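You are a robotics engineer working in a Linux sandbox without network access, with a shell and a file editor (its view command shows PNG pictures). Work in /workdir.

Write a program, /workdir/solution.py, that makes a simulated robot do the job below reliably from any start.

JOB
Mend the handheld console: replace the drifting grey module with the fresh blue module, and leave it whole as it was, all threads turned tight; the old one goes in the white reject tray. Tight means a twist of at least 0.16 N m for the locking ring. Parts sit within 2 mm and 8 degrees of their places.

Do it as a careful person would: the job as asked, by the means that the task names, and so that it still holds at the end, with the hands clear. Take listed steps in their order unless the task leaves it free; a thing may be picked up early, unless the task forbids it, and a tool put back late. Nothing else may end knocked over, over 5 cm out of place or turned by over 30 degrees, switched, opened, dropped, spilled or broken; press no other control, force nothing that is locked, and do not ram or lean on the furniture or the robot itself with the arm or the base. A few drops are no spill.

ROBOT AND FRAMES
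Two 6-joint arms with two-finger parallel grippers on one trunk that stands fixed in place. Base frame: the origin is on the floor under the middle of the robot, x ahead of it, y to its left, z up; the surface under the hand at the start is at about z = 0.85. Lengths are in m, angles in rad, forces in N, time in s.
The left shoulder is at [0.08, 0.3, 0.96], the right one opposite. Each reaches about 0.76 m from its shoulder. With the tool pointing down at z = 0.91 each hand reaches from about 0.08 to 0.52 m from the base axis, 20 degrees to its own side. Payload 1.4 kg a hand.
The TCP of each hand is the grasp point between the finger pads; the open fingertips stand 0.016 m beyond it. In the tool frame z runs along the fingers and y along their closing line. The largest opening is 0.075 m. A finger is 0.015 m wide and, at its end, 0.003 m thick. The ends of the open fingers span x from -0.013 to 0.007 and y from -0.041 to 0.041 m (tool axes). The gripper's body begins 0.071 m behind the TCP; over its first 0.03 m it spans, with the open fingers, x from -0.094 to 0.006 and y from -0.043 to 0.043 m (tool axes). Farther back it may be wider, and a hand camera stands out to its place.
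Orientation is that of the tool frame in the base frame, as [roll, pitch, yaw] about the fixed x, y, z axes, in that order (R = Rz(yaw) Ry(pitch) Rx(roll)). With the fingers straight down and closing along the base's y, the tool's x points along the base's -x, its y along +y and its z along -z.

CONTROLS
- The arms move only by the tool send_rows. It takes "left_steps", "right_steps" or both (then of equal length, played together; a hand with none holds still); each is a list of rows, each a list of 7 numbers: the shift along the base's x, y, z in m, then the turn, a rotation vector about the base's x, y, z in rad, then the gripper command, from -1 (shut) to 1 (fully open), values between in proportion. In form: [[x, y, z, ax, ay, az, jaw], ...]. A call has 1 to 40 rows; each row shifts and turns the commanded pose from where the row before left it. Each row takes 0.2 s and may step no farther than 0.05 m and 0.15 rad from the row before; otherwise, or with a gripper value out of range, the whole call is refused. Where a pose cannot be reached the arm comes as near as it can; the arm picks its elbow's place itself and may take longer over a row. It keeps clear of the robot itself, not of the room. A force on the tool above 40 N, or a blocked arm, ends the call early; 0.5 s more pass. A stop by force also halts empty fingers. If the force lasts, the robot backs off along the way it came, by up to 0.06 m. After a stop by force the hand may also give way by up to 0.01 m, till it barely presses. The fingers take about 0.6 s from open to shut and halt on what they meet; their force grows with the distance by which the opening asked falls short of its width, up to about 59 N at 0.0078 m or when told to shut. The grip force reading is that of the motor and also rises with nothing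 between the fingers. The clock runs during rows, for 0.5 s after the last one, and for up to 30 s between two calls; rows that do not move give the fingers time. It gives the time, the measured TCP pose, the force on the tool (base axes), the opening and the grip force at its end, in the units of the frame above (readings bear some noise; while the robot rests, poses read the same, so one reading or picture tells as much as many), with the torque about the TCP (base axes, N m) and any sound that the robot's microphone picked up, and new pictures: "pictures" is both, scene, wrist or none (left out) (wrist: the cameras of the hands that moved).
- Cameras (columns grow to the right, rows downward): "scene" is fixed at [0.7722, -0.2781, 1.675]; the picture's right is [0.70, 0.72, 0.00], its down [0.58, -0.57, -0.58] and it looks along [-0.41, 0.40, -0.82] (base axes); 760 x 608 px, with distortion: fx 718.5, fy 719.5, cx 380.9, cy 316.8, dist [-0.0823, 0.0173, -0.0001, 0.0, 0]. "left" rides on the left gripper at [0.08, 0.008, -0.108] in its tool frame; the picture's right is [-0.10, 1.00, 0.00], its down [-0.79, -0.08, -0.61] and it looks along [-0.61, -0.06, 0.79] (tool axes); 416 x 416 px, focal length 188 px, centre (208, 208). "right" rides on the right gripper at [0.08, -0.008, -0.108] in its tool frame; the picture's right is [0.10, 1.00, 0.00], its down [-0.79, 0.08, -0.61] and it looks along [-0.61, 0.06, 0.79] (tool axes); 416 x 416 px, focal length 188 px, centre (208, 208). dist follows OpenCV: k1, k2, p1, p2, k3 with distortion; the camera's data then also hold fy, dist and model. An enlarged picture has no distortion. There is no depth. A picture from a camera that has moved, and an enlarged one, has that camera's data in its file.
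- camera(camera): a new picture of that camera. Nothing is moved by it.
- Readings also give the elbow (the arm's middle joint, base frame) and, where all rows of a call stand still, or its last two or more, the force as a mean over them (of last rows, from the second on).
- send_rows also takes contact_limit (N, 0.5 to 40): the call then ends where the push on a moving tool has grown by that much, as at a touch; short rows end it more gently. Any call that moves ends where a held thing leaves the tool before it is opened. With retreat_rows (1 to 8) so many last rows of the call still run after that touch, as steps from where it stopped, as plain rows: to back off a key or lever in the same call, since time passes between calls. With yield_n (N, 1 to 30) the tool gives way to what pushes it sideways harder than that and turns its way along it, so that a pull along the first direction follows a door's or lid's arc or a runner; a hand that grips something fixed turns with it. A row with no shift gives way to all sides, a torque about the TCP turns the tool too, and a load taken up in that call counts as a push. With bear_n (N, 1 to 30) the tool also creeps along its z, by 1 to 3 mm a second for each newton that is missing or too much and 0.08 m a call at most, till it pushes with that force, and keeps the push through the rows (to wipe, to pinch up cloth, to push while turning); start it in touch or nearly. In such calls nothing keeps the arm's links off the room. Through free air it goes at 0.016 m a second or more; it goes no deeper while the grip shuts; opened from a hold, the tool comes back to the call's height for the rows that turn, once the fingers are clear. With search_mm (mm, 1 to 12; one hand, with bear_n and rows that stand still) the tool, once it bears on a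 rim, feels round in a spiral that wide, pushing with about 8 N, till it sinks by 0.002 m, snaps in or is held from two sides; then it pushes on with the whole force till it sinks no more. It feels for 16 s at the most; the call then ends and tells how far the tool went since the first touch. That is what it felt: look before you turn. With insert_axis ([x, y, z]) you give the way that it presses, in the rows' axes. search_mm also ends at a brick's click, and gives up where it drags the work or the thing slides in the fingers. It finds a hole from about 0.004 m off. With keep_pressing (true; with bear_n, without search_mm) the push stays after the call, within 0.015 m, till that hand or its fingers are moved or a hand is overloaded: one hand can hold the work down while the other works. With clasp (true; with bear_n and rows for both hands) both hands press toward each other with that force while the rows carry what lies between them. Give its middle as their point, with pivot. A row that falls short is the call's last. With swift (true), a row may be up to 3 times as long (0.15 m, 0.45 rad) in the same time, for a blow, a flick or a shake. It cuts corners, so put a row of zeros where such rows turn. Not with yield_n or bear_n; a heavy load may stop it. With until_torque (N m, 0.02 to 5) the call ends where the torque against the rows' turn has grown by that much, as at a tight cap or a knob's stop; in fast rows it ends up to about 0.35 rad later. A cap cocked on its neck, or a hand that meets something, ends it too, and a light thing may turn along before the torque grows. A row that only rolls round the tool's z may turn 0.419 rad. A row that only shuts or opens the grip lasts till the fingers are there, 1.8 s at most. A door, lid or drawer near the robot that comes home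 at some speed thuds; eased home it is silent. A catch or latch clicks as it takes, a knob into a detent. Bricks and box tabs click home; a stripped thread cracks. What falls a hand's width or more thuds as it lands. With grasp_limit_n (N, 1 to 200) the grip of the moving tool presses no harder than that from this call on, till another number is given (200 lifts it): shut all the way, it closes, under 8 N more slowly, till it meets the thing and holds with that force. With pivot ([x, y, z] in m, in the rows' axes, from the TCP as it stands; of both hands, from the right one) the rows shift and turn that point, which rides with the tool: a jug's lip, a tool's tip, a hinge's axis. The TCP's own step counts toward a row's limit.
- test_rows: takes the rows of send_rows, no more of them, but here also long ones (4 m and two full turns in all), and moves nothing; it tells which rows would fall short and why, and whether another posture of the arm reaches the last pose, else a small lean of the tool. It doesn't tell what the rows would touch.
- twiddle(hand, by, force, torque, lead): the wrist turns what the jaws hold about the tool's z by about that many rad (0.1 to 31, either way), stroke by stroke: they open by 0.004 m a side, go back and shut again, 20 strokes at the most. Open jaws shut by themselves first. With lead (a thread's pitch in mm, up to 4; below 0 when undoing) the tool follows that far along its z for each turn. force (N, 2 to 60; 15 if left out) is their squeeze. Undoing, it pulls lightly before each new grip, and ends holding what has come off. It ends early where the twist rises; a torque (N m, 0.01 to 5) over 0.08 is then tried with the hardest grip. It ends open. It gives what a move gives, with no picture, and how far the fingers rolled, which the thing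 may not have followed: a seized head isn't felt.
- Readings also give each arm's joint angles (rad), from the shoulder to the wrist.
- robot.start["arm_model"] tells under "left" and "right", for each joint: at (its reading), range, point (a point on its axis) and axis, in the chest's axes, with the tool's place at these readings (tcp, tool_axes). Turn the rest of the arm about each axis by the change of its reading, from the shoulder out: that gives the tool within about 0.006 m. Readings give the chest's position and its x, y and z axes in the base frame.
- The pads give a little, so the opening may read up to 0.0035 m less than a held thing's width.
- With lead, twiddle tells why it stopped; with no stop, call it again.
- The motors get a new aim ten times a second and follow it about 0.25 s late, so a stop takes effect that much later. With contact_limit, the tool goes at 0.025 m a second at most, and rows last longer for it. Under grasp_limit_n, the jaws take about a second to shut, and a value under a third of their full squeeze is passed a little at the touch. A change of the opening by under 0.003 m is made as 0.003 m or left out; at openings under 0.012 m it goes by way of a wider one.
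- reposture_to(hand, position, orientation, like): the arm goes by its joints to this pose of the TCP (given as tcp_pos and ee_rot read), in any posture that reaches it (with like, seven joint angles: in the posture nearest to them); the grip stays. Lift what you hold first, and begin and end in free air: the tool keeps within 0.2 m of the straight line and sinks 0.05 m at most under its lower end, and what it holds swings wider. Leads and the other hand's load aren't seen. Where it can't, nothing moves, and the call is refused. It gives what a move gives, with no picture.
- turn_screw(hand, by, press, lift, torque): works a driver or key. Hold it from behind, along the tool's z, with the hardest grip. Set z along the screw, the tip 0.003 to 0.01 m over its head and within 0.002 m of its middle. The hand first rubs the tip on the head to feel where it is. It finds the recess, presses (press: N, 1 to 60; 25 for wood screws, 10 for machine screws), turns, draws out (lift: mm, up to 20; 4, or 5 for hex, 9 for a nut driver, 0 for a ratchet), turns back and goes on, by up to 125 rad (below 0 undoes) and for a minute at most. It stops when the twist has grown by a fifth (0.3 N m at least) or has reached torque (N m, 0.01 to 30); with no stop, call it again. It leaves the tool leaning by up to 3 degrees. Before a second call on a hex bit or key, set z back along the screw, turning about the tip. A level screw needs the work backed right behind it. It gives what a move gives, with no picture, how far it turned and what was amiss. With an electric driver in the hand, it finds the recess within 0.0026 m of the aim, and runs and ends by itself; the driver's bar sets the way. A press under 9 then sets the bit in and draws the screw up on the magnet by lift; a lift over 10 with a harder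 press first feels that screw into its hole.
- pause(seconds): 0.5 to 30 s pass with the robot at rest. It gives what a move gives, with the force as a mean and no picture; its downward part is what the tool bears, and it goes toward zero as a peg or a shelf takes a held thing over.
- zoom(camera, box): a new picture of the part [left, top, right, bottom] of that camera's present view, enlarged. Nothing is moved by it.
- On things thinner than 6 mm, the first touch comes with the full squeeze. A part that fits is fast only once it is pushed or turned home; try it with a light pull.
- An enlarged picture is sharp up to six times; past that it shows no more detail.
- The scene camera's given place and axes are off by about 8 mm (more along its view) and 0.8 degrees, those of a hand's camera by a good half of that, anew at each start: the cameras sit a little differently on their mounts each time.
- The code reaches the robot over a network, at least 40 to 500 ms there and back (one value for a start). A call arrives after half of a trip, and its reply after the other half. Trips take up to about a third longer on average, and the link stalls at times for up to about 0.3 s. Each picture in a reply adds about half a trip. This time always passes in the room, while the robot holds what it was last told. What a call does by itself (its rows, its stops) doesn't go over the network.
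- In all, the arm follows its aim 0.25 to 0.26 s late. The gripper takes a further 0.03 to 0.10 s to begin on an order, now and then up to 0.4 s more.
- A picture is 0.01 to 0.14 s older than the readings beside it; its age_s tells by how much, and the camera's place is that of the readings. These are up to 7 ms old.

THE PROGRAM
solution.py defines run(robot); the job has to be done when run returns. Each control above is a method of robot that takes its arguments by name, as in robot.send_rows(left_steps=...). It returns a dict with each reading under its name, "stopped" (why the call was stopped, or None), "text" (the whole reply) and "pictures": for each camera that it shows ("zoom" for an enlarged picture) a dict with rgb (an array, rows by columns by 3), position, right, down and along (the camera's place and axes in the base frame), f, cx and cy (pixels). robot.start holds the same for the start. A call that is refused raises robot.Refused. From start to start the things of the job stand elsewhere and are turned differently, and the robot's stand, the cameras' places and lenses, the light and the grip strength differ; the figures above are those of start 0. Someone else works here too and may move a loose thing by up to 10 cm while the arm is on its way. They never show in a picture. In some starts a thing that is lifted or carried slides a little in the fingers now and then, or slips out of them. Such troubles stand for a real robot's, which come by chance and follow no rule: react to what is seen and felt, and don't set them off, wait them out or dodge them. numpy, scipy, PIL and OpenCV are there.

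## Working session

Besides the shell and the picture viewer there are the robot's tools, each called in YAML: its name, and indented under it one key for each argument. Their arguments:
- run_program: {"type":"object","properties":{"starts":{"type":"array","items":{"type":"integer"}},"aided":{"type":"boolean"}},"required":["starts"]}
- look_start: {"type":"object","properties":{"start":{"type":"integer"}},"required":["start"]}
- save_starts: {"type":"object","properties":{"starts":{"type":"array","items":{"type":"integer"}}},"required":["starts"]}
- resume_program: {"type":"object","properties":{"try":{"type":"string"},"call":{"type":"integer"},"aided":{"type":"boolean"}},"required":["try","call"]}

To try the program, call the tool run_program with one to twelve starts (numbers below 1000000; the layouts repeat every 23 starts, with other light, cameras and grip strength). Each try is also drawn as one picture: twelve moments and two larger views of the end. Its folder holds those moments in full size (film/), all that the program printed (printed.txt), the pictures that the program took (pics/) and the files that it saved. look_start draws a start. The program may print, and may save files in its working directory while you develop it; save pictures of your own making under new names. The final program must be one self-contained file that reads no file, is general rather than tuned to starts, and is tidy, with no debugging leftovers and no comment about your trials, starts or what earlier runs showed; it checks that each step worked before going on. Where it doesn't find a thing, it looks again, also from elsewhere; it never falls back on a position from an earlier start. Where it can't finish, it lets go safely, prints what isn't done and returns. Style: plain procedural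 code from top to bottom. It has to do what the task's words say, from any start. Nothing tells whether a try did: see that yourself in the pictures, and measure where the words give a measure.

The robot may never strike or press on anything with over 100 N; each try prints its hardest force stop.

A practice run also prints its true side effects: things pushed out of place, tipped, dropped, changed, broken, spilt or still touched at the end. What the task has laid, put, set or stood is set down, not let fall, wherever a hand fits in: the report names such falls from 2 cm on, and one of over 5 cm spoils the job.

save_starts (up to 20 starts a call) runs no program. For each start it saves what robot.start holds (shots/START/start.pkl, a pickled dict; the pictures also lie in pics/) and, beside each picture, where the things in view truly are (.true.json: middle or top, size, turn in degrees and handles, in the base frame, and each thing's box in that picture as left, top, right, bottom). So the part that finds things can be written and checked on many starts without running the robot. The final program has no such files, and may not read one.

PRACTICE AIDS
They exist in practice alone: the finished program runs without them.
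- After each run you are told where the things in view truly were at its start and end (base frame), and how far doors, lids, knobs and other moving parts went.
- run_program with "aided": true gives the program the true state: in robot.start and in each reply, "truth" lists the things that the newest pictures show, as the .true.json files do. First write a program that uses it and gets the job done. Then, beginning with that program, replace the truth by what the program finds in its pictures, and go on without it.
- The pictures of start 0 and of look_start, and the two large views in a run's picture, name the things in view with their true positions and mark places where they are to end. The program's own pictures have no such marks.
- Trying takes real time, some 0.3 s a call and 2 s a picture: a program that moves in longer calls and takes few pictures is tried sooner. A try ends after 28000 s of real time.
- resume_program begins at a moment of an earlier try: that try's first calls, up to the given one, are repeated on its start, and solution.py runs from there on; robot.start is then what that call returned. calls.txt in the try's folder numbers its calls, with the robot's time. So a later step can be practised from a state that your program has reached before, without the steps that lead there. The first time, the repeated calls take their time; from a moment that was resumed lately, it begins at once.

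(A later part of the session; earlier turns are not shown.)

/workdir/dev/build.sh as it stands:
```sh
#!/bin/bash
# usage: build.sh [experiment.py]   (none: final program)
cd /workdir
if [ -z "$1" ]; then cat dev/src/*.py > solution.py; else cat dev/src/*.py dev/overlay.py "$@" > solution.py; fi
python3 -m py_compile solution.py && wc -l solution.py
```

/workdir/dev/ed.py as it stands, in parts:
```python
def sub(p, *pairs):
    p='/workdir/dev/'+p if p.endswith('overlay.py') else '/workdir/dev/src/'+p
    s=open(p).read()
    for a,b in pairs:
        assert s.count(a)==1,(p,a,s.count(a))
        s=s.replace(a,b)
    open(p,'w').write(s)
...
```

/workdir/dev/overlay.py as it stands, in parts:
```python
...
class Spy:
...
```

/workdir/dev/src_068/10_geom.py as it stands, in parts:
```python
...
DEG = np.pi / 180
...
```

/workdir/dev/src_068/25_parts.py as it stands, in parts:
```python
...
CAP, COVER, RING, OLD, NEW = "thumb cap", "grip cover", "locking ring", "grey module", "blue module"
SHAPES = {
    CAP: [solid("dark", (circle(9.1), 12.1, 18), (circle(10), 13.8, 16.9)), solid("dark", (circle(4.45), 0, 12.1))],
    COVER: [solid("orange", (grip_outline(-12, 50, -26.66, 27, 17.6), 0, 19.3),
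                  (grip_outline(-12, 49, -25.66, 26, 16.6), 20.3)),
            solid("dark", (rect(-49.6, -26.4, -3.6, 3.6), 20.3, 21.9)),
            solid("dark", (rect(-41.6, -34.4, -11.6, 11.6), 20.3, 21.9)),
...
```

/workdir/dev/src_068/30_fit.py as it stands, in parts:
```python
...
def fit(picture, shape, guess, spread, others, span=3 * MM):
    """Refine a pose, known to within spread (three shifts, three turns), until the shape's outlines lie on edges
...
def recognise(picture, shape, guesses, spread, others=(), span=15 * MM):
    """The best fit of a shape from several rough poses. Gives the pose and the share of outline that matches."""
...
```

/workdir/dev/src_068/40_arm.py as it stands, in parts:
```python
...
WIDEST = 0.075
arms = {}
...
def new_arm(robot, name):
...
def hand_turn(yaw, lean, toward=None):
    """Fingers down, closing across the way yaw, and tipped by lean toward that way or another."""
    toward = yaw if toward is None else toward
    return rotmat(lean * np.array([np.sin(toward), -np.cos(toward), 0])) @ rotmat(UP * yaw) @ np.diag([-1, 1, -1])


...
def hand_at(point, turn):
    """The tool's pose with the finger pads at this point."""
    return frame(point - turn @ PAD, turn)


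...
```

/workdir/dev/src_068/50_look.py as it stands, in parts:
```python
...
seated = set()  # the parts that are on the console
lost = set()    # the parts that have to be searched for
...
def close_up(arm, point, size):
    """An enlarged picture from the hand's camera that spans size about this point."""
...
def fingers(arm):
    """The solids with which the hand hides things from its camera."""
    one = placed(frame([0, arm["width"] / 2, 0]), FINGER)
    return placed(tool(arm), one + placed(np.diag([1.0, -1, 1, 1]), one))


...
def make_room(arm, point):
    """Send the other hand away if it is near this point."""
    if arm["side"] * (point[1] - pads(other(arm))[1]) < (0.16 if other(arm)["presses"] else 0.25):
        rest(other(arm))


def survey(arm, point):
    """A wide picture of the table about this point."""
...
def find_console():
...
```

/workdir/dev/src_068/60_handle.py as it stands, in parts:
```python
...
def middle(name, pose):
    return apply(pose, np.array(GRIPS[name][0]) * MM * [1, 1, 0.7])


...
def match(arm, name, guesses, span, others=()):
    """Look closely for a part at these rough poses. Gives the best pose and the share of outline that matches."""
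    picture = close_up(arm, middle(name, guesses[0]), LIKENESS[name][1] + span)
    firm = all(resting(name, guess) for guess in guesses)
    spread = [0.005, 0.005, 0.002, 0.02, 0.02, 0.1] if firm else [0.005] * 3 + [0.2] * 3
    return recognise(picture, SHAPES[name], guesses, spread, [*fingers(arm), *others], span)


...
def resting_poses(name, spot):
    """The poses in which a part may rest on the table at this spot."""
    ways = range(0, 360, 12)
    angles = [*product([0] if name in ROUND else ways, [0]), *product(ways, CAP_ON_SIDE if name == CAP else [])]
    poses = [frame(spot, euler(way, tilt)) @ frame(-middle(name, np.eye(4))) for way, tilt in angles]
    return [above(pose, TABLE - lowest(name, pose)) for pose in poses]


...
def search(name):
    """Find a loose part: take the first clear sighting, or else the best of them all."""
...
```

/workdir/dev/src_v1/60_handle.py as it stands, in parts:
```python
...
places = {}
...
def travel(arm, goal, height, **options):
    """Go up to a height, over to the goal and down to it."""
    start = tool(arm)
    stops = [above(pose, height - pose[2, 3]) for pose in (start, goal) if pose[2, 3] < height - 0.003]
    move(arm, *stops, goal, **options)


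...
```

```bash
cd /workdir && python3 - <<'E'
import sys; sys.path.insert(0,'dev')
from ed import *
sub('60_handle.py',('''    return recognise(picture, SHAPES[name], guesses, spread, [*fingers(arm), *others], span)
''','''    others = [*fingers(arm), *others]
    pose, quality = recognise(picture, SHAPES[name], guesses, spread, others, span)
    if name == OLD and fit(picture, SHAPES[NEW], pose, spread, others)[1] > quality - 0.1:   # same shape, but blue
        quality = 0.0
    return pose, quality
'''))
E
cat > dev/f2.py <<'E'

def run(robot):
    spy = Spy(robot)
    arms.update(left=new_arm(spy, "left"), right=new_arm(spy, "right"))
    seated.update((CAP, COVER, RING, OLD)); lost.add(NEW)
    find_console()
    search(NEW)
    at = places.pop(NEW)
    out = []
    for side in ("left", "right"):
        arm = arms[side]
        for kind in ("survey", "hover"):
            try:
                if kind == "survey": survey(arm, at[:3, 3])
                else:
                    make_room(arm, at[:3, 3]); travel(arm, hand_at(at[:3, 3] + [0, 0, 0.055], hand_turn(0, 22 * DEG)), opening=WIDEST)
            except Trouble: continue
            picture = close_up(arm, middle(OLD, at), 0.075)
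            spread = [0.005, 0.005, 0.002, 0.02, 0.02, 0.1]
            pose, q = recognise(picture, SHAPES[OLD], resting_poses(OLD, middle(OLD, at)), spread, fingers(arm), 0.025)
            out.append((side[0] + kind[0], round(q, 2), round(fit(picture, SHAPES[NEW], pose, spread, fingers(arm))[1], 2)))
    print(out)
E
dev/build.sh dev/f2.py
```

```text
1830 solution.py
```

run_program:
  starts: [123,118,110,116]
  aided: true

```text
start 123: the program ran to its end; ended at 88 s after 44 calls; force stops 0; side effects: none; picture: runs/071_start123/film.png
truly, at the start (base frame, m): fresh blue module middle [0.509, 0.207, 0.861], turned -55.0 degrees; console grip cover middle [0.42, 0.211, 0.874], turned -90.0 degrees; console thumb cap middle [0.432, 0.211, 0.887], turned -90.0 degrees; white reject tray top [0.41, -0.085, 0.854], turned -90.0 degrees; spares tray middle [0.41, 0.325, 0.853], turned -90.0 degrees; handheld console middle [0.42, 0.12, 0.873], turned -90.0 degrees; sponge middle [0.6, 0.27, 0.866]; white reject tray middle [0.41, -0.085, 0.853], turned -90.0 degrees; rubber stamp middle [0.615, 0.435, 0.889], turned -90.0 degrees; board brush middle [0.595, -0.1, 0.867], turned -10.0 degrees; new joystick module middle [0.696, 0.26, 0.863], turned -90.0 degrees; new joystick module middle [0.696, 0.222, 0.863], turned -90.0 degrees; repair ticket middle [0.587, 0.55, 0.85], turned -90.0 degrees; new joystick module middle [0.696, 0.184, 0.863], turned -90.0 degrees; scrap tray middle [0.72, 0.35, 0.867], turned -90.0 degrees; flux-stained main board middle [0.613, 0.05, 0.854], turned -90.0 degrees
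truly, at the end (base frame, m): fresh blue module middle [0.509, 0.207, 0.861], turned -55.0 degrees; locking ring middle [0.432, 0.211, 0.872], turned -90.0 degrees; console grip cover middle [0.42, 0.211, 0.874], turned -90.0 degrees; console thumb cap middle [0.432, 0.211, 0.887], turned -90.0 degrees; white reject tray top [0.41, -0.085, 0.854], turned -90.0 degrees; spares tray middle [0.41, 0.325, 0.853], turned -90.0 degrees; handheld console middle [0.42, 0.12, 0.873], turned -90.0 degrees; white reject tray middle [0.41, -0.085, 0.853], turned -90.0 degrees; sponge middle [0.6, 0.27, 0.866]; flux-stained main board middle [0.613, 0.05, 0.854], turned -90.0 degrees; rubber stamp middle [0.615, 0.435, 0.889], turned -90.0 degrees; board brush middle [0.595, -0.1, 0.867], turned -10.0 degrees; board tray middle [0.655, 0.05, 0.856], turned -90.0 degrees; repair ticket middle [0.587, 0.55, 0.85], turned -90.0 degrees; unsoldered main board middle [0.701, 0.05, 0.854], turned -90.0 degrees; new joystick module middle [0.696, 0.26, 0.863], turned -90.0 degrees
truly, parts that move: tweezers leg turns from 0 (shut) to 4 (open) degrees: -0 at the start, -0 to -0 on the way, -0 at the end
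[('ls', np.float64(0.9), np.float64(0.9)), ('lh', np.float64(0.91), np.float64(0.88)), ('rs', np.float64(0.8), np.float64(0.82))]

start 118: the program ran to its end; ended at 102 s after 44 calls; force stops 0; side effects: none; picture: runs/071_start118/film.png
truly, at the start (base frame, m): fresh blue module middle [0.513, 0.059, 0.861], turned -11.0 degrees; console grip cover middle [0.42, 0.161, 0.874], turned -90.0 degrees; console thumb cap middle [0.432, 0.161, 0.887], turned -90.0 degrees; white reject tray top [0.41, -0.135, 0.854], turned -90.0 degrees; spares tray middle [0.41, 0.275, 0.853], turned -90.0 degrees; white reject tray middle [0.41, -0.135, 0.853], turned -90.0 degrees; sponge middle [0.6, 0.22, 0.866]; handheld console middle [0.42, 0.07, 0.873], turned -90.0 degrees; board brush middle [0.595, -0.15, 0.867], turned -10.0 degrees; repair ticket middle [0.587, 0.5, 0.85], turned -90.0 degrees; parts tray middle [0.72, 0.17, 0.861], turned -90.0 degrees; ink pad middle [0.7, 0.495, 0.858], turned -90.0 degrees; new thumb cap middle [0.742, 0.21, 0.861], turned -90.0 degrees; flux-stained main board middle [0.613, 0.0, 0.854], turned -90.0 degrees; new thumb cap middle [0.742, 0.172, 0.861], turned -90.0 degrees; flux brush middle [0.768, -0.25, 0.855], turned -88.0 degrees
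truly, at the end (base frame, m): fresh blue module middle [0.513, 0.059, 0.861], turned -11.0 degrees; console grip cover middle [0.42, 0.161, 0.874], turned -90.0 degrees; console thumb cap middle [0.432, 0.161, 0.887], turned -90.0 degrees; white reject tray top [0.41, -0.135, 0.854], turned -90.0 degrees; handheld console middle [0.42, 0.07, 0.873], turned -90.0 degrees; spares tray middle [0.41, 0.275, 0.853], turned -90.0 degrees; white reject tray middle [0.41, -0.135, 0.853], turned -90.0 degrees; flux-stained main board middle [0.613, 0.0, 0.854], turned -90.0 degrees; board brush middle [0.595, -0.15, 0.867], turned -10.0 degrees; board tray middle [0.655, 0.0, 0.856], turned -90.0 degrees; unsoldered main board middle [0.701, 0.0, 0.854], turned -90.0 degrees; rubber stamp middle [0.615, 0.385, 0.889], turned -90.0 degrees; sponge middle [0.6, 0.22, 0.866]; repair ticket middle [0.587, 0.5, 0.85], turned -90.0 degrees; new joystick module middle [0.696, 0.172, 0.863], turned -90.0 degrees; parts tray middle [0.72, 0.17, 0.861], turned -90.0 degrees
[('ls', np.float64(0.91), np.float64(0.92)), ('lh', np.float64(0.93), np.float64(0.87)), ('rs', np.float64(0.92), np.float64(0.91))]

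start 110: the program ran to its end; ended at 109 s after 46 calls; force stops 0; side effects: none; picture: runs/071_start110/film.png
truly, at the start (base frame, m): fresh blue module middle [0.383, 0.072, 0.861], turned 85.0 degrees; console grip cover middle [0.47, 0.161, 0.874], turned -90.0 degrees; console thumb cap middle [0.482, 0.161, 0.887], turned -90.0 degrees; white reject tray top [0.46, -0.135, 0.854], turned -90.0 degrees; spares tray middle [0.46, 0.275, 0.853], turned -90.0 degrees; white reject tray middle [0.46, -0.135, 0.853], turned -90.0 degrees; handheld console middle [0.47, 0.07, 0.873], turned -90.0 degrees; sponge middle [0.65, 0.22, 0.866]; rubber stamp middle [0.665, 0.385, 0.889], turned -90.0 degrees; board brush middle [0.645, -0.15, 0.867], turned -10.0 degrees; repair ticket middle [0.637, 0.5, 0.85], turned -90.0 degrees; ink pad middle [0.75, 0.495, 0.858], turned -90.0 degrees; flux-stained main board middle [0.663, 0.0, 0.854], turned -90.0 degrees; parts tray middle [0.77, 0.17, 0.861], turned -90.0 degrees; new thumb cap middle [0.792, 0.21, 0.861], turned -90.0 degrees; new thumb cap middle [0.792, 0.172, 0.861], turned -90.0 degrees
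truly, at the end (base frame, m): fresh blue module middle [0.383, 0.072, 0.861], turned 85.0 degrees; console grip cover middle [0.47, 0.161, 0.874], turned -90.0 degrees; console thumb cap middle [0.482, 0.161, 0.887], turned -90.0 degrees; white reject tray top [0.46, -0.135, 0.854], turned -90.0 degrees; handheld console middle [0.47, 0.07, 0.873], turned -90.0 degrees; spares tray middle [0.46, 0.275, 0.853], turned -90.0 degrees; white reject tray middle [0.46, -0.135, 0.853], turned -90.0 degrees; flux-stained main board middle [0.663, 0.0, 0.854], turned -90.0 degrees; sponge middle [0.65, 0.22, 0.866]; rubber stamp middle [0.665, 0.385, 0.889], turned -90.0 degrees; board tray middle [0.705, 0.0, 0.856], turned -90.0 degrees; board brush middle [0.645, -0.15, 0.867], turned -10.0 degrees; repair ticket middle [0.637, 0.5, 0.85], turned -90.0 degrees; unsoldered main board middle [0.751, 0.0, 0.854], turned -90.0 degrees; parts tray middle [0.77, 0.17, 0.861], turned -90.0 degrees; scrap tray middle [0.77, 0.3, 0.867], turned -90.0 degrees
[('ls', np.float64(0.93), np.float64(0.94)), ('lh', np.float64(0.94), np.float64(0.94)), ('rs', np.float64(0.91), np.float64(0.91)), ('rh', np.float64(0.86), np.float64(0.89))]

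start 116: the program ran to its end; ended at 96 s after 46 calls; force stops 0; side effects: none; picture: runs/071_start116/film.png
truly, at the start (base frame, m): fresh blue module middle [0.372, 0.084, 0.861], turned 9.0 degrees; console grip cover middle [0.47, 0.111, 0.874], turned -90.0 degrees; console thumb cap middle [0.482, 0.111, 0.887], turned -90.0 degrees; white reject tray top [0.46, -0.185, 0.854], turned -90.0 degrees; spares tray middle [0.46, 0.225, 0.853], turned -90.0 degrees; white reject tray middle [0.46, -0.185, 0.853], turned -90.0 degrees; board brush middle [0.645, -0.2, 0.867], turned -10.0 degrees; repair ticket middle [0.637, 0.45, 0.85], turned -90.0 degrees; sponge middle [0.65, 0.17, 0.866]; handheld console middle [0.47, 0.02, 0.873], turned -90.0 degrees; flux-stained main board middle [0.663, -0.05, 0.854], turned -90.0 degrees; ink pad middle [0.75, 0.445, 0.858], turned -90.0 degrees; scrap tray middle [0.77, 0.25, 0.867], turned -90.0 degrees; board tray middle [0.705, -0.05, 0.856], turned -90.0 degrees; new joystick module middle [0.746, 0.084, 0.863], turned -90.0 degrees; parts tray middle [0.77, 0.12, 0.861], turned -90.0 degrees
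truly, at the end (base frame, m): fresh blue module middle [0.372, 0.084, 0.861], turned 9.0 degrees; console grip cover middle [0.47, 0.111, 0.874], turned -90.0 degrees; console thumb cap middle [0.482, 0.111, 0.887], turned -90.0 degrees; white reject tray top [0.46, -0.185, 0.854], turned -90.0 degrees; handheld console middle [0.47, 0.02, 0.873], turned -90.0 degrees; spares tray middle [0.46, 0.225, 0.853], turned -90.0 degrees; white reject tray middle [0.46, -0.185, 0.853], turned -90.0 degrees; sponge middle [0.65, 0.17, 0.866]; rubber stamp middle [0.665, 0.335, 0.889], turned -90.0 degrees; flux-stained main board middle [0.663, -0.05, 0.854], turned -90.0 degrees; repair ticket middle [0.637, 0.45, 0.85], turned -90.0 degrees; board tray middle [0.705, -0.05, 0.856], turned -90.0 degrees; new joystick module middle [0.746, 0.084, 0.863], turned -90.0 degrees; board brush middle [0.645, -0.2, 0.867], turned -10.0 degrees; unsoldered main board middle [0.751, -0.05, 0.854], turned -90.0 degrees; parts tray middle [0.77, 0.12, 0.861], turned -90.0 degrees
[('ls', np.float64(0.92), np.float64(0.9)), ('lh', np.float64(0.88), np.float64(0.91)), ('rs', np.float64(0.89), np.float64(0.9)), ('rh', np.float64(0.93), np.float64(0.92))]
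```

```bash
cd /workdir && dev/build.sh dev/full.py
```

```text
1809 solution.py
```

run_program:
  starts: [125,127,128,129,130,131,132,133,134,138,139,140]
  aided: true

```text
start 125: the program ran to its end; ended at 843 s after 383 calls; force stops 0; side effects: none; picture: runs/072_start125/film.png
truly, at the start (base frame, m): fresh blue module middle [0.448, 0.319, 0.865], turned -92.0 degrees; console grip cover middle [0.47, 0.161, 0.874], turned -90.0 degrees; console thumb cap middle [0.482, 0.161, 0.887], turned -90.0 degrees; white reject tray top [0.46, -0.135, 0.854], turned -90.0 degrees; spares tray middle [0.465, 0.291, 0.853], turned -129.0 degrees; white reject tray middle [0.46, -0.135, 0.853], turned -90.0 degrees; handheld console middle [0.47, 0.07, 0.873], turned -90.0 degrees; sponge middle [0.65, 0.22, 0.866]; board brush middle [0.645, -0.15, 0.867], turned -10.0 degrees; repair ticket middle [0.637, 0.5, 0.85], turned -90.0 degrees; new joystick module middle [0.746, 0.21, 0.863], turned -90.0 degrees; new joystick module middle [0.746, 0.172, 0.863], turned -90.0 degrees; scrap tray middle [0.77, 0.3, 0.867], turned -90.0 degrees; new joystick module middle [0.746, 0.134, 0.863], turned -90.0 degrees; ink pad middle [0.75, 0.495, 0.858], turned -90.0 degrees; flux-stained main board middle [0.663, 0.0, 0.854], turned -90.0 degrees
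truly, at the end (base frame, m): fresh blue module middle [0.48, 0.161, 0.875], turned -89.0 degrees; locking ring middle [0.48, 0.162, 0.872], turned -36.0 degrees; console grip cover middle [0.468, 0.162, 0.874], turned -90.0 degrees; console thumb cap middle [0.48, 0.162, 0.887], turned -75.0 degrees; drifting grey module middle [0.46, -0.129, 0.865], turned -89.0 degrees; white reject tray top [0.46, -0.135, 0.854], turned -90.0 degrees; spares tray middle [0.465, 0.291, 0.853], turned -129.0 degrees; white reject tray middle [0.46, -0.135, 0.853], turned -90.0 degrees; handheld console middle [0.469, 0.071, 0.873], turned -89.0 degrees; sponge middle [0.65, 0.22, 0.866]; rubber stamp middle [0.665, 0.385, 0.889], turned -90.0 degrees; board brush middle [0.645, -0.15, 0.867], turned -10.0 degrees; repair ticket middle [0.637, 0.5, 0.85], turned -90.0 degrees; new joystick module middle [0.746, 0.21, 0.863], turned -90.0 degrees; scrap tray middle [0.77, 0.3, 0.867], turned -90.0 degrees; new joystick module middle [0.746, 0.172, 0.863], turned -90.0 degrees
clock 842 calls 383 cpu 147 ['the blue module was not found@183']

start 127: the program ran to its end; ended at 622 s after 346 calls; force stops 0; side effects: none; picture: runs/072_start127/film.png
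truly, at the start (base frame, m): fresh blue module middle [0.379, 0.081, 0.861], turned -171.0 degrees; console grip cover middle [0.47, 0.061, 0.874], turned -90.0 degrees; console thumb cap middle [0.482, 0.061, 0.887], turned -90.0 degrees; white reject tray top [0.46, -0.235, 0.854], turned -90.0 degrees; white reject tray middle [0.46, -0.235, 0.853], turned -90.0 degrees; spares tray middle [0.46, 0.175, 0.853], turned -90.0 degrees; board brush middle [0.645, -0.25, 0.867], turned -10.0 degrees; handheld console middle [0.47, -0.03, 0.873], turned -90.0 degrees; rubber stamp middle [0.665, 0.285, 0.889], turned -90.0 degrees; sponge middle [0.65, 0.12, 0.866]; flux-stained main board middle [0.663, -0.1, 0.854], turned -90.0 degrees; board tray middle [0.705, -0.1, 0.856], turned -90.0 degrees; scrap tray middle [0.77, 0.2, 0.867], turned -90.0 degrees; unsoldered main board middle [0.751, -0.1, 0.854], turned -90.0 degrees; new joystick module middle [0.746, 0.072, 0.863], turned -90.0 degrees; new thumb cap middle [0.792, 0.11, 0.861], turned -90.0 degrees
truly, at the end (base frame, m): fresh blue module middle [0.476, 0.062, 0.875], turned -89.0 degrees; locking ring middle [0.476, 0.063, 0.872], turned -40.0 degrees; console grip cover middle [0.464, 0.063, 0.874], turned -89.0 degrees; console thumb cap middle [0.476, 0.063, 0.887], turned -90.0 degrees; drifting grey module middle [0.461, -0.234, 0.865], turned -90.0 degrees; white reject tray top [0.46, -0.235, 0.854], turned -90.0 degrees; white reject tray middle [0.46, -0.235, 0.853], turned -90.0 degrees; spares tray middle [0.46, 0.175, 0.853], turned -90.0 degrees; handheld console middle [0.466, -0.028, 0.873], turned -89.0 degrees; board brush middle [0.645, -0.25, 0.867], turned -10.0 degrees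; repair ticket middle [0.637, 0.4, 0.85], turned -90.0 degrees; rubber stamp middle [0.665, 0.285, 0.889], turned -90.0 degrees; sponge middle [0.65, 0.12, 0.866]; flux-stained main board middle [0.663, -0.1, 0.854], turned -90.0 degrees; ink pad middle [0.75, 0.395, 0.858], turned -90.0 degrees; board tray middle [0.705, -0.1, 0.856], turned -90.0 degrees
clock 622 calls 346 cpu 38 []

start 128: the program ran to its end; ended at 799 s after 368 calls; force stops 0; side effects: none; picture: runs/072_start128/film.png
truly, at the start (base frame, m): fresh blue module middle [0.379, 0.277, 0.861], turned 89.0 degrees; console grip cover middle [0.47, 0.161, 0.874], turned -90.0 degrees; console thumb cap middle [0.482, 0.161, 0.887], turned -90.0 degrees; white reject tray top [0.46, -0.135, 0.854], turned -90.0 degrees; spares tray middle [0.46, 0.275, 0.853], turned -90.0 degrees; white reject tray middle [0.46, -0.135, 0.853], turned -90.0 degrees; handheld console middle [0.47, 0.07, 0.873], turned -90.0 degrees; sponge middle [0.65, 0.22, 0.866]; rubber stamp middle [0.665, 0.385, 0.889], turned -90.0 degrees; board brush middle [0.645, -0.15, 0.867], turned -10.0 degrees; repair ticket middle [0.637, 0.5, 0.85], turned -90.0 degrees; new joystick module middle [0.746, 0.21, 0.863], turned -90.0 degrees; new joystick module middle [0.746, 0.172, 0.863], turned -90.0 degrees; scrap tray middle [0.77, 0.3, 0.867], turned -90.0 degrees; new joystick module middle [0.746, 0.134, 0.863], turned -90.0 degrees; ink pad middle [0.75, 0.495, 0.858], turned -90.0 degrees
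truly, at the end (base frame, m): console grip cover middle [0.468, 0.163, 0.874], turned -90.0 degrees; console thumb cap middle [0.48, 0.163, 0.887], turned -79.0 degrees; drifting grey module middle [0.46, -0.135, 0.865], turned -90.0 degrees; white reject tray top [0.46, -0.135, 0.854], turned -90.0 degrees; spares tray middle [0.46, 0.275, 0.853], turned -90.0 degrees; white reject tray middle [0.46, -0.135, 0.853], turned -90.0 degrees; handheld console middle [0.469, 0.071, 0.873], turned -89.0 degrees; sponge middle [0.65, 0.22, 0.866]; rubber stamp middle [0.665, 0.385, 0.889], turned -90.0 degrees; board brush middle [0.645, -0.15, 0.867], turned -10.0 degrees; repair ticket middle [0.637, 0.5, 0.85], turned -90.0 degrees; new joystick module middle [0.746, 0.21, 0.863], turned -90.0 degrees; scrap tray middle [0.77, 0.3, 0.867], turned -90.0 degrees; new joystick module middle [0.746, 0.172, 0.863], turned -90.0 degrees; ink pad middle [0.75, 0.495, 0.858], turned -90.0 degrees
clock 798 calls 368 cpu 41 ['the grip cover was not where it should be@307']

start 129: the program ran to its end; ended at 637 s after 329 calls; force stops 0; side effects: none; picture: runs/072_start129/film.png
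truly, at the start (base frame, m): fresh blue module middle [0.33, -0.135, 0.861], turned -86.0 degrees; console grip cover middle [0.42, 0.111, 0.874], turned -90.0 degrees; console thumb cap middle [0.432, 0.111, 0.887], turned -90.0 degrees; white reject tray top [0.41, -0.185, 0.854], turned -90.0 degrees; spares tray middle [0.41, 0.225, 0.853], turned -90.0 degrees; white reject tray middle [0.41, -0.185, 0.853], turned -90.0 degrees; board brush middle [0.595, -0.2, 0.867], turned -10.0 degrees; repair ticket middle [0.587, 0.45, 0.85], turned -90.0 degrees; sponge middle [0.6, 0.17, 0.866]; handheld console middle [0.42, 0.02, 0.873], turned -90.0 degrees; ink pad middle [0.7, 0.445, 0.858], turned -90.0 degrees; flux-stained main board middle [0.613, -0.05, 0.854], turned -90.0 degrees; board tray middle [0.655, -0.05, 0.856], turned -90.0 degrees; parts tray middle [0.72, 0.12, 0.861], turned -90.0 degrees; new thumb cap middle [0.742, 0.16, 0.861], turned -90.0 degrees; unsoldered main board middle [0.701, -0.05, 0.854], turned -90.0 degrees
truly, at the end (base frame, m): fresh blue module middle [0.428, 0.111, 0.875], turned -89.0 degrees; console grip cover middle [0.416, 0.112, 0.874], turned -89.0 degrees; console thumb cap middle [0.428, 0.112, 0.887], turned -89.0 degrees; drifting grey module middle [0.412, -0.185, 0.865], turned -90.0 degrees; white reject tray top [0.41, -0.185, 0.854], turned -90.0 degrees; spares tray middle [0.41, 0.225, 0.853], turned -90.0 degrees; white reject tray middle [0.41, -0.185, 0.853], turned -90.0 degrees; rubber stamp middle [0.615, 0.335, 0.889], turned -90.0 degrees; board brush middle [0.595, -0.2, 0.867], turned -10.0 degrees; sponge middle [0.6, 0.17, 0.866]; handheld console middle [0.418, 0.021, 0.873], turned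 -89.0 degrees; ink pad middle [0.7, 0.445, 0.858], turned -90.0 degrees; flux-stained main board middle [0.613, -0.05, 0.854], turned -90.0 degrees; scrap tray middle [0.72, 0.25, 0.867], turned -90.0 degrees; board tray middle [0.655, -0.05, 0.856], turned -90.0 degrees; flux brush middle [0.768, -0.3, 0.855], turned -88.0 degrees
clock 637 calls 329 cpu 37 []

start 130: the program ran to its end; ended at 678 s after 339 calls; force stops 0; side effects: none; picture: runs/072_start130/film.png
truly, at the start (base frame, m): fresh blue module middle [0.517, 0.078, 0.861], turned 69.0 degrees; console grip cover middle [0.42, 0.061, 0.874], turned -90.0 degrees; console thumb cap middle [0.432, 0.061, 0.887], turned -90.0 degrees; white reject tray top [0.41, -0.235, 0.854], turned -90.0 degrees; white reject tray middle [0.41, -0.235, 0.853], turned -90.0 degrees; spares tray middle [0.41, 0.175, 0.853], turned -90.0 degrees; board brush middle [0.595, -0.25, 0.867], turned -10.0 degrees; handheld console middle [0.42, -0.03, 0.873], turned -90.0 degrees; sponge middle [0.6, 0.12, 0.866]; flux-stained main board middle [0.613, -0.1, 0.854], turned -90.0 degrees; ink pad middle [0.7, 0.395, 0.858], turned -90.0 degrees; board tray middle [0.655, -0.1, 0.856], turned -90.0 degrees; scrap tray middle [0.72, 0.2, 0.867], turned -90.0 degrees; new joystick module middle [0.696, 0.11, 0.863], turned -90.0 degrees; unsoldered main board middle [0.701, -0.1, 0.854], turned -90.0 degrees; new joystick module middle [0.696, 0.072, 0.863], turned -90.0 degrees
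truly, at the end (base frame, m): fresh blue module middle [0.429, 0.06, 0.875], turned -89.0 degrees; console grip cover middle [0.416, 0.062, 0.874], turned -89.0 degrees; console thumb cap middle [0.428, 0.061, 0.887], turned -90.0 degrees; drifting grey module middle [0.411, -0.235, 0.865], turned -89.0 degrees; white reject tray top [0.41, -0.235, 0.854], turned -90.0 degrees; white reject tray middle [0.41, -0.235, 0.853], turned -90.0 degrees; spares tray middle [0.41, 0.175, 0.853], turned -90.0 degrees; board brush middle [0.595, -0.25, 0.867], turned -10.0 degrees; rubber stamp middle [0.615, 0.285, 0.889], turned -90.0 degrees; handheld console middle [0.418, -0.03, 0.873], turned -89.0 degrees; sponge middle [0.6, 0.12, 0.866]; flux-stained main board middle [0.613, -0.1, 0.854], turned -90.0 degrees; board tray middle [0.655, -0.1, 0.856], turned -90.0 degrees; scrap tray middle [0.72, 0.2, 0.867], turned -90.0 degrees; unsoldered main board middle [0.701, -0.1, 0.854], turned -90.0 degrees; new joystick module middle [0.696, 0.11, 0.863], turned -90.0 degrees
clock 678 calls 339 cpu 42 []

start 131: the program ran to its end; ended at 592 s after 325 calls; force stops 0; side effects: none; picture: runs/072_start131/film.png
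truly, at the start (base frame, m): fresh blue module middle [0.336, 0.139, 0.861], turned -115.0 degrees; console grip cover middle [0.42, 0.111, 0.874], turned -90.0 degrees; console thumb cap middle [0.432, 0.111, 0.887], turned -90.0 degrees; white reject tray top [0.41, -0.185, 0.854], turned -90.0 degrees; spares tray middle [0.41, 0.225, 0.853], turned -90.0 degrees; white reject tray middle [0.41, -0.185, 0.853], turned -90.0 degrees; rubber stamp middle [0.615, 0.335, 0.889], turned -90.0 degrees; board brush middle [0.595, -0.2, 0.867], turned -10.0 degrees; repair ticket middle [0.587, 0.45, 0.85], turned -90.0 degrees; sponge middle [0.6, 0.17, 0.866]; handheld console middle [0.42, 0.02, 0.873], turned -90.0 degrees; scrap tray middle [0.72, 0.25, 0.867], turned -90.0 degrees; flux-stained main board middle [0.613, -0.05, 0.854], turned -90.0 degrees; new joystick module middle [0.696, 0.16, 0.863], turned -90.0 degrees; new joystick module middle [0.696, 0.122, 0.863], turned -90.0 degrees; board tray middle [0.655, -0.05, 0.856], turned -90.0 degrees
truly, at the end (base frame, m): fresh blue module middle [0.429, 0.111, 0.875], turned -89.0 degrees; locking ring middle [0.429, 0.112, 0.872], turned -127.0 degrees; console grip cover middle [0.417, 0.112, 0.874], turned -89.0 degrees; console thumb cap middle [0.429, 0.112, 0.887], turned -90.0 degrees; drifting grey module middle [0.411, -0.186, 0.865], turned -90.0 degrees; white reject tray top [0.41, -0.185, 0.854], turned -90.0 degrees; spares tray middle [0.41, 0.225, 0.853], turned -90.0 degrees; white reject tray middle [0.41, -0.185, 0.853], turned -90.0 degrees; rubber stamp middle [0.615, 0.335, 0.889], turned -90.0 degrees; board brush middle [0.595, -0.2, 0.867], turned -10.0 degrees; repair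 ticket middle [0.587, 0.45, 0.85], turned -90.0 degrees; sponge middle [0.6, 0.17, 0.866]; handheld console middle [0.419, 0.02, 0.873], turned -89.0 degrees; ink pad middle [0.7, 0.445, 0.858], turned -90.0 degrees; flux-stained main board middle [0.613, -0.05, 0.854], turned -90.0 degrees; scrap tray middle [0.72, 0.25, 0.867], turned -90.0 degrees
clock 592 calls 325 cpu 37 []

start 132: the program ran to its end; ended at 682 s after 335 calls; force stops 0; side effects: none; picture: runs/072_start132/film.png
truly, at the start (base frame, m): fresh blue module middle [0.377, 0.031, 0.861], turned -139.0 degrees; console grip cover middle [0.47, 0.111, 0.874], turned -90.0 degrees; console thumb cap middle [0.482, 0.111, 0.887], turned -90.0 degrees; white reject tray top [0.46, -0.185, 0.854], turned -90.0 degrees; spares tray middle [0.46, 0.225, 0.853], turned -90.0 degrees; white reject tray middle [0.46, -0.185, 0.853], turned -90.0 degrees; board brush middle [0.645, -0.2, 0.867], turned -10.0 degrees; rubber stamp middle [0.665, 0.335, 0.889], turned -90.0 degrees; repair ticket middle [0.637, 0.45, 0.85], turned -90.0 degrees; sponge middle [0.65, 0.17, 0.866]; handheld console middle [0.47, 0.02, 0.873], turned -90.0 degrees; flux-stained main board middle [0.663, -0.05, 0.854], turned -90.0 degrees; ink pad middle [0.75, 0.445, 0.858], turned -90.0 degrees; scrap tray middle [0.77, 0.25, 0.867], turned -90.0 degrees; new joystick module middle [0.746, 0.16, 0.863], turned -90.0 degrees; worn joystick module middle [0.773, 0.272, 0.863], turned -90.0 degrees
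truly, at the end (base frame, m): fresh blue module middle [0.481, 0.111, 0.875], turned -90.0 degrees; console grip cover middle [0.469, 0.113, 0.874], turned -90.0 degrees; console thumb cap middle [0.481, 0.112, 0.887], turned -84.0 degrees; drifting grey module middle [0.461, -0.185, 0.865], turned -90.0 degrees; white reject tray top [0.46, -0.185, 0.854], turned -90.0 degrees; spares tray middle [0.46, 0.225, 0.853], turned -90.0 degrees; white reject tray middle [0.46, -0.185, 0.853], turned -90.0 degrees; rubber stamp middle [0.665, 0.335, 0.889], turned -90.0 degrees; board brush middle [0.645, -0.2, 0.867], turned -10.0 degrees; repair ticket middle [0.637, 0.45, 0.85], turned -90.0 degrees; handheld console middle [0.469, 0.021, 0.873], turned -90.0 degrees; sponge middle [0.65, 0.17, 0.866]; ink pad middle [0.75, 0.445, 0.858], turned -90.0 degrees; flux-stained main board middle [0.663, -0.05, 0.854], turned -90.0 degrees; new joystick module middle [0.746, 0.16, 0.863], turned -90.0 degrees; scrap tray middle [0.77, 0.25, 0.867], turned -90.0 degrees
clock 682 calls 335 cpu 34 []

start 133: the program ran to its end; ended at 646 s after 367 calls; force stops 0; side effects: none; picture: runs/072_start133/film.png
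truly, at the start (base frame, m): fresh blue module middle [0.383, 0.072, 0.861], turned 85.0 degrees; console grip cover middle [0.47, 0.161, 0.874], turned -90.0 degrees; console thumb cap middle [0.482, 0.161, 0.887], turned -90.0 degrees; white reject tray top [0.46, -0.135, 0.854], turned -90.0 degrees; spares tray middle [0.46, 0.275, 0.853], turned -90.0 degrees; white reject tray middle [0.46, -0.135, 0.853], turned -90.0 degrees; handheld console middle [0.47, 0.07, 0.873], turned -90.0 degrees; sponge middle [0.65, 0.22, 0.866]; rubber stamp middle [0.665, 0.385, 0.889], turned -90.0 degrees; board brush middle [0.645, -0.15, 0.867], turned -10.0 degrees; repair ticket middle [0.637, 0.5, 0.85], turned -90.0 degrees; new joystick module middle [0.746, 0.21, 0.863], turned -90.0 degrees; new joystick module middle [0.746, 0.172, 0.863], turned -90.0 degrees; scrap tray middle [0.77, 0.3, 0.867], turned -90.0 degrees; worn joystick module middle [0.773, 0.322, 0.863], turned -90.0 degrees; new joystick module middle [0.746, 0.134, 0.863], turned -90.0 degrees
truly, at the end (base frame, m): fresh blue module middle [0.478, 0.16, 0.875], turned -90.0 degrees; console grip cover middle [0.466, 0.161, 0.874], turned -89.0 degrees; console thumb cap middle [0.478, 0.161, 0.887], turned -101.0 degrees; drifting grey module middle [0.46, -0.135, 0.865], turned -90.0 degrees; white reject tray top [0.46, -0.135, 0.854], turned -90.0 degrees; spares tray middle [0.46, 0.275, 0.853], turned -90.0 degrees; white reject tray middle [0.46, -0.135, 0.853], turned -90.0 degrees; handheld console middle [0.468, 0.07, 0.873], turned -89.0 degrees; sponge middle [0.65, 0.22, 0.866]; rubber stamp middle [0.665, 0.385, 0.889], turned -90.0 degrees; board brush middle [0.645,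 -0.15, 0.867], turned -10.0 degrees; repair ticket middle [0.637, 0.5, 0.85], turned -90.0 degrees; new joystick module middle [0.746, 0.21, 0.863], turned -90.0 degrees; scrap tray middle [0.77, 0.3, 0.867], turned -90.0 degrees; new joystick module middle [0.746, 0.172, 0.863], turned -90.0 degrees; ink pad middle [0.75, 0.495, 0.858], turned -90.0 degrees
clock 646 calls 367 cpu 44 ['stopped in row 18 (right hand): the held thing left the tool; the commanded pose is now the measured one@143']

start 134: the program ran to its end; ended at 662 s after 332 calls; force stops 0; side effects: none; picture: runs/072_start134/film.png
truly, at the start (base frame, m): fresh blue module middle [0.406, 0.371, 0.861], turned 5.0 degrees; console grip cover middle [0.47, 0.161, 0.874], turned -90.0 degrees; console thumb cap middle [0.482, 0.161, 0.887], turned -90.0 degrees; white reject tray top [0.46, -0.135, 0.854], turned -90.0 degrees; spares tray middle [0.46, 0.275, 0.853], turned -90.0 degrees; white reject tray middle [0.46, -0.135, 0.853], turned -90.0 degrees; handheld console middle [0.47, 0.07, 0.873], turned -90.0 degrees; sponge middle [0.65, 0.22, 0.866]; board brush middle [0.645, -0.15, 0.867], turned -10.0 degrees; repair ticket middle [0.637, 0.5, 0.85], turned -90.0 degrees; new joystick module middle [0.746, 0.172, 0.863], turned -90.0 degrees; new joystick module middle [0.746, 0.134, 0.863], turned -90.0 degrees; ink pad middle [0.75, 0.495, 0.858], turned -90.0 degrees; flux-stained main board middle [0.663, 0.0, 0.854], turned -90.0 degrees; parts tray middle [0.77, 0.17, 0.861], turned -90.0 degrees; new thumb cap middle [0.792, 0.172, 0.861], turned -90.0 degrees
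truly, at the end (base frame, m): fresh blue module middle [0.481, 0.161, 0.875], turned -89.0 degrees; locking ring middle [0.481, 0.162, 0.872], turned -37.0 degrees; console grip cover middle [0.469, 0.163, 0.874], turned -90.0 degrees; console thumb cap middle [0.481, 0.162, 0.887], turned -79.0 degrees; drifting grey module middle [0.459, -0.134, 0.865], turned -91.0 degrees; white reject tray top [0.46, -0.135, 0.854], turned -90.0 degrees; spares tray middle [0.46, 0.275, 0.853], turned -90.0 degrees; white reject tray middle [0.46, -0.135, 0.853], turned -90.0 degrees; handheld console middle [0.47, 0.071, 0.873], turned -89.0 degrees; sponge middle [0.65, 0.22, 0.866]; rubber stamp middle [0.665, 0.385, 0.889], turned -90.0 degrees; board brush middle [0.645, -0.15, 0.867], turned -10.0 degrees; repair ticket middle [0.637, 0.5, 0.85], turned -90.0 degrees; new joystick module middle [0.746, 0.172, 0.863], turned -90.0 degrees; scrap tray middle [0.77, 0.3, 0.867], turned -90.0 degrees; ink pad middle [0.75, 0.495, 0.858], turned -90.0 degrees
clock 662 calls 332 cpu 36 []

start 138: the program ran to its end; ended at 625 s after 350 calls; force stops 0; side effects: none; picture: runs/072_start138/film.png
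truly, at the start (base frame, m): fresh blue module middle [0.521, 0.292, 0.861], turned 77.0 degrees; console grip cover middle [0.42, 0.111, 0.874], turned -90.0 degrees; console thumb cap middle [0.432, 0.111, 0.887], turned -90.0 degrees; white reject tray top [0.41, -0.185, 0.854], turned -90.0 degrees; spares tray middle [0.41, 0.225, 0.853], turned -90.0 degrees; white reject tray middle [0.41, -0.185, 0.853], turned -90.0 degrees; rubber stamp middle [0.615, 0.335, 0.889], turned -90.0 degrees; board brush middle [0.595, -0.2, 0.867], turned -10.0 degrees; sponge middle [0.6, 0.17, 0.866]; repair ticket middle [0.587, 0.45, 0.85], turned -90.0 degrees; handheld console middle [0.42, 0.02, 0.873], turned -90.0 degrees; ink pad middle [0.7, 0.445, 0.858], turned -90.0 degrees; scrap tray middle [0.72, 0.25, 0.867], turned -90.0 degrees; worn joystick module middle [0.723, 0.272, 0.863], turned -90.0 degrees; flux-stained main board middle [0.613, -0.05, 0.854], turned -90.0 degrees; new joystick module middle [0.696, 0.16, 0.863], turned -90.0 degrees
truly, at the end (base frame, m): fresh blue module middle [0.429, 0.111, 0.875], turned -89.0 degrees; console grip cover middle [0.417, 0.112, 0.874], turned -89.0 degrees; console thumb cap middle [0.429, 0.112, 0.887], turned -90.0 degrees; drifting grey module middle [0.409, -0.186, 0.865], turned -90.0 degrees; white reject tray top [0.41, -0.185, 0.854], turned -90.0 degrees; spares tray middle [0.41, 0.225, 0.853], turned -90.0 degrees; white reject tray middle [0.41, -0.185, 0.853], turned -90.0 degrees; rubber stamp middle [0.615, 0.335, 0.889], turned -90.0 degrees; board brush middle [0.595, -0.2, 0.867], turned -10.0 degrees; repair ticket middle [0.587, 0.45, 0.85], turned -90.0 degrees; sponge middle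 [0.6, 0.17, 0.866]; handheld console middle [0.418, 0.021, 0.873], turned -89.0 degrees; ink pad middle [0.7, 0.445, 0.858], turned -90.0 degrees; flux-stained main board middle [0.613, -0.05, 0.854], turned -90.0 degrees; worn joystick module middle [0.723, 0.272, 0.863], turned -90.0 degrees; scrap tray middle [0.72, 0.25, 0.867], turned -90.0 degrees
clock 625 calls 350 cpu 40 []

start 139: the program ran to its end; ended at 599 s after 338 calls; force stops 0; side effects: none; picture: runs/072_start139/film.png
truly, at the start (base frame, m): fresh blue module middle [0.372, 0.084, 0.861], turned 9.0 degrees; console grip cover middle [0.47, 0.111, 0.874], turned -90.0 degrees; console thumb cap middle [0.482, 0.111, 0.887], turned -90.0 degrees; white reject tray top [0.46, -0.185, 0.854], turned -90.0 degrees; spares tray middle [0.46, 0.225, 0.853], turned -90.0 degrees; white reject tray middle [0.46, -0.185, 0.853], turned -90.0 degrees; board brush middle [0.645, -0.2, 0.867], turned -10.0 degrees; rubber stamp middle [0.665, 0.335, 0.889], turned -90.0 degrees; sponge middle [0.65, 0.17, 0.866]; repair ticket middle [0.637, 0.45, 0.85], turned -90.0 degrees; handheld console middle [0.47, 0.02, 0.873], turned -90.0 degrees; flux-stained main board middle [0.663, -0.05, 0.854], turned -90.0 degrees; ink pad middle [0.75, 0.445, 0.858], turned -90.0 degrees; new joystick module middle [0.746, 0.16, 0.863], turned -90.0 degrees; scrap tray middle [0.77, 0.25, 0.867], turned -90.0 degrees; board tray middle [0.705, -0.05, 0.856], turned -90.0 degrees
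truly, at the end (base frame, m): fresh blue module middle [0.478, 0.111, 0.875], turned -89.0 degrees; locking ring middle [0.478, 0.112, 0.872], turned -118.0 degrees; console grip cover middle [0.466, 0.112, 0.874], turned -89.0 degrees; console thumb cap middle [0.478, 0.112, 0.887], turned -97.0 degrees; drifting grey module middle [0.46, -0.185, 0.865], turned -90.0 degrees; white reject tray top [0.46, -0.185, 0.854], turned -90.0 degrees; spares tray middle [0.46, 0.225, 0.853], turned -90.0 degrees; white reject tray middle [0.46, -0.185, 0.853], turned -90.0 degrees; rubber stamp middle [0.665, 0.335, 0.889], turned -90.0 degrees; board brush middle [0.645, -0.2, 0.867], turned -10.0 degrees; repair ticket middle [0.637, 0.45, 0.85], turned -90.0 degrees; sponge middle [0.65, 0.17, 0.866]; handheld console middle [0.468, 0.021, 0.873], turned -89.0 degrees; ink pad middle [0.75, 0.445, 0.858], turned -90.0 degrees; flux-stained main board middle [0.663, -0.05, 0.854], turned -90.0 degrees; scrap tray middle [0.77, 0.25, 0.867], turned -90.0 degrees
clock 599 calls 338 cpu 38 []

start 140: the program ran to its end; ended at 627 s after 340 calls; force stops 0; side effects: none; picture: runs/072_start140/film.png
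truly, at the start (base frame, m): fresh blue module middle [0.445, 0.32, 0.861], turned 119.0 degrees; console grip cover middle [0.47, 0.111, 0.874], turned -90.0 degrees; console thumb cap middle [0.482, 0.111, 0.887], turned -90.0 degrees; white reject tray top [0.46, -0.185, 0.854], turned -90.0 degrees; spares tray middle [0.46, 0.225, 0.853], turned -90.0 degrees; white reject tray middle [0.46, -0.185, 0.853], turned -90.0 degrees; board brush middle [0.645, -0.2, 0.867], turned -10.0 degrees; rubber stamp middle [0.665, 0.335, 0.889], turned -90.0 degrees; sponge middle [0.65, 0.17, 0.866]; handheld console middle [0.47, 0.02, 0.873], turned -90.0 degrees; flux-stained main board middle [0.663, -0.05, 0.854], turned -90.0 degrees; scrap tray middle [0.77, 0.25, 0.867], turned -90.0 degrees; new joystick module middle [0.746, 0.16, 0.863], turned -90.0 degrees; new joystick module middle [0.746, 0.122, 0.863], turned -90.0 degrees; board tray middle [0.705, -0.05, 0.856], turned -90.0 degrees; new joystick module middle [0.746, 0.084, 0.863], turned -90.0 degrees
truly, at the end (base frame, m): fresh blue module middle [0.478, 0.11, 0.875], turned -89.0 degrees; locking ring middle [0.478, 0.111, 0.872], turned -119.0 degrees; console grip cover middle [0.466, 0.111, 0.874], turned -89.0 degrees; console thumb cap middle [0.478, 0.111, 0.887], turned -90.0 degrees; drifting grey module middle [0.461, -0.184, 0.865], turned -89.0 degrees; white reject tray top [0.46, -0.185, 0.854], turned -90.0 degrees; spares tray middle [0.46, 0.225, 0.853], turned -90.0 degrees; white reject tray middle [0.46, -0.185, 0.853], turned -90.0 degrees; board brush middle [0.645, -0.2, 0.867], turned -10.0 degrees; rubber stamp middle [0.665, 0.335, 0.889], turned -90.0 degrees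; repair ticket middle [0.637, 0.45, 0.85], turned -90.0 degrees; sponge middle [0.65, 0.17, 0.866]; handheld console middle [0.468, 0.02, 0.873], turned -89.0 degrees; flux-stained main board middle [0.663, -0.05, 0.854], turned -90.0 degrees; ink pad middle [0.75, 0.445, 0.858], turned -90.0 degrees; scrap tray middle [0.77, 0.25, 0.867], turned -90.0 degrees
clock 627 calls 340 cpu 38 []
```

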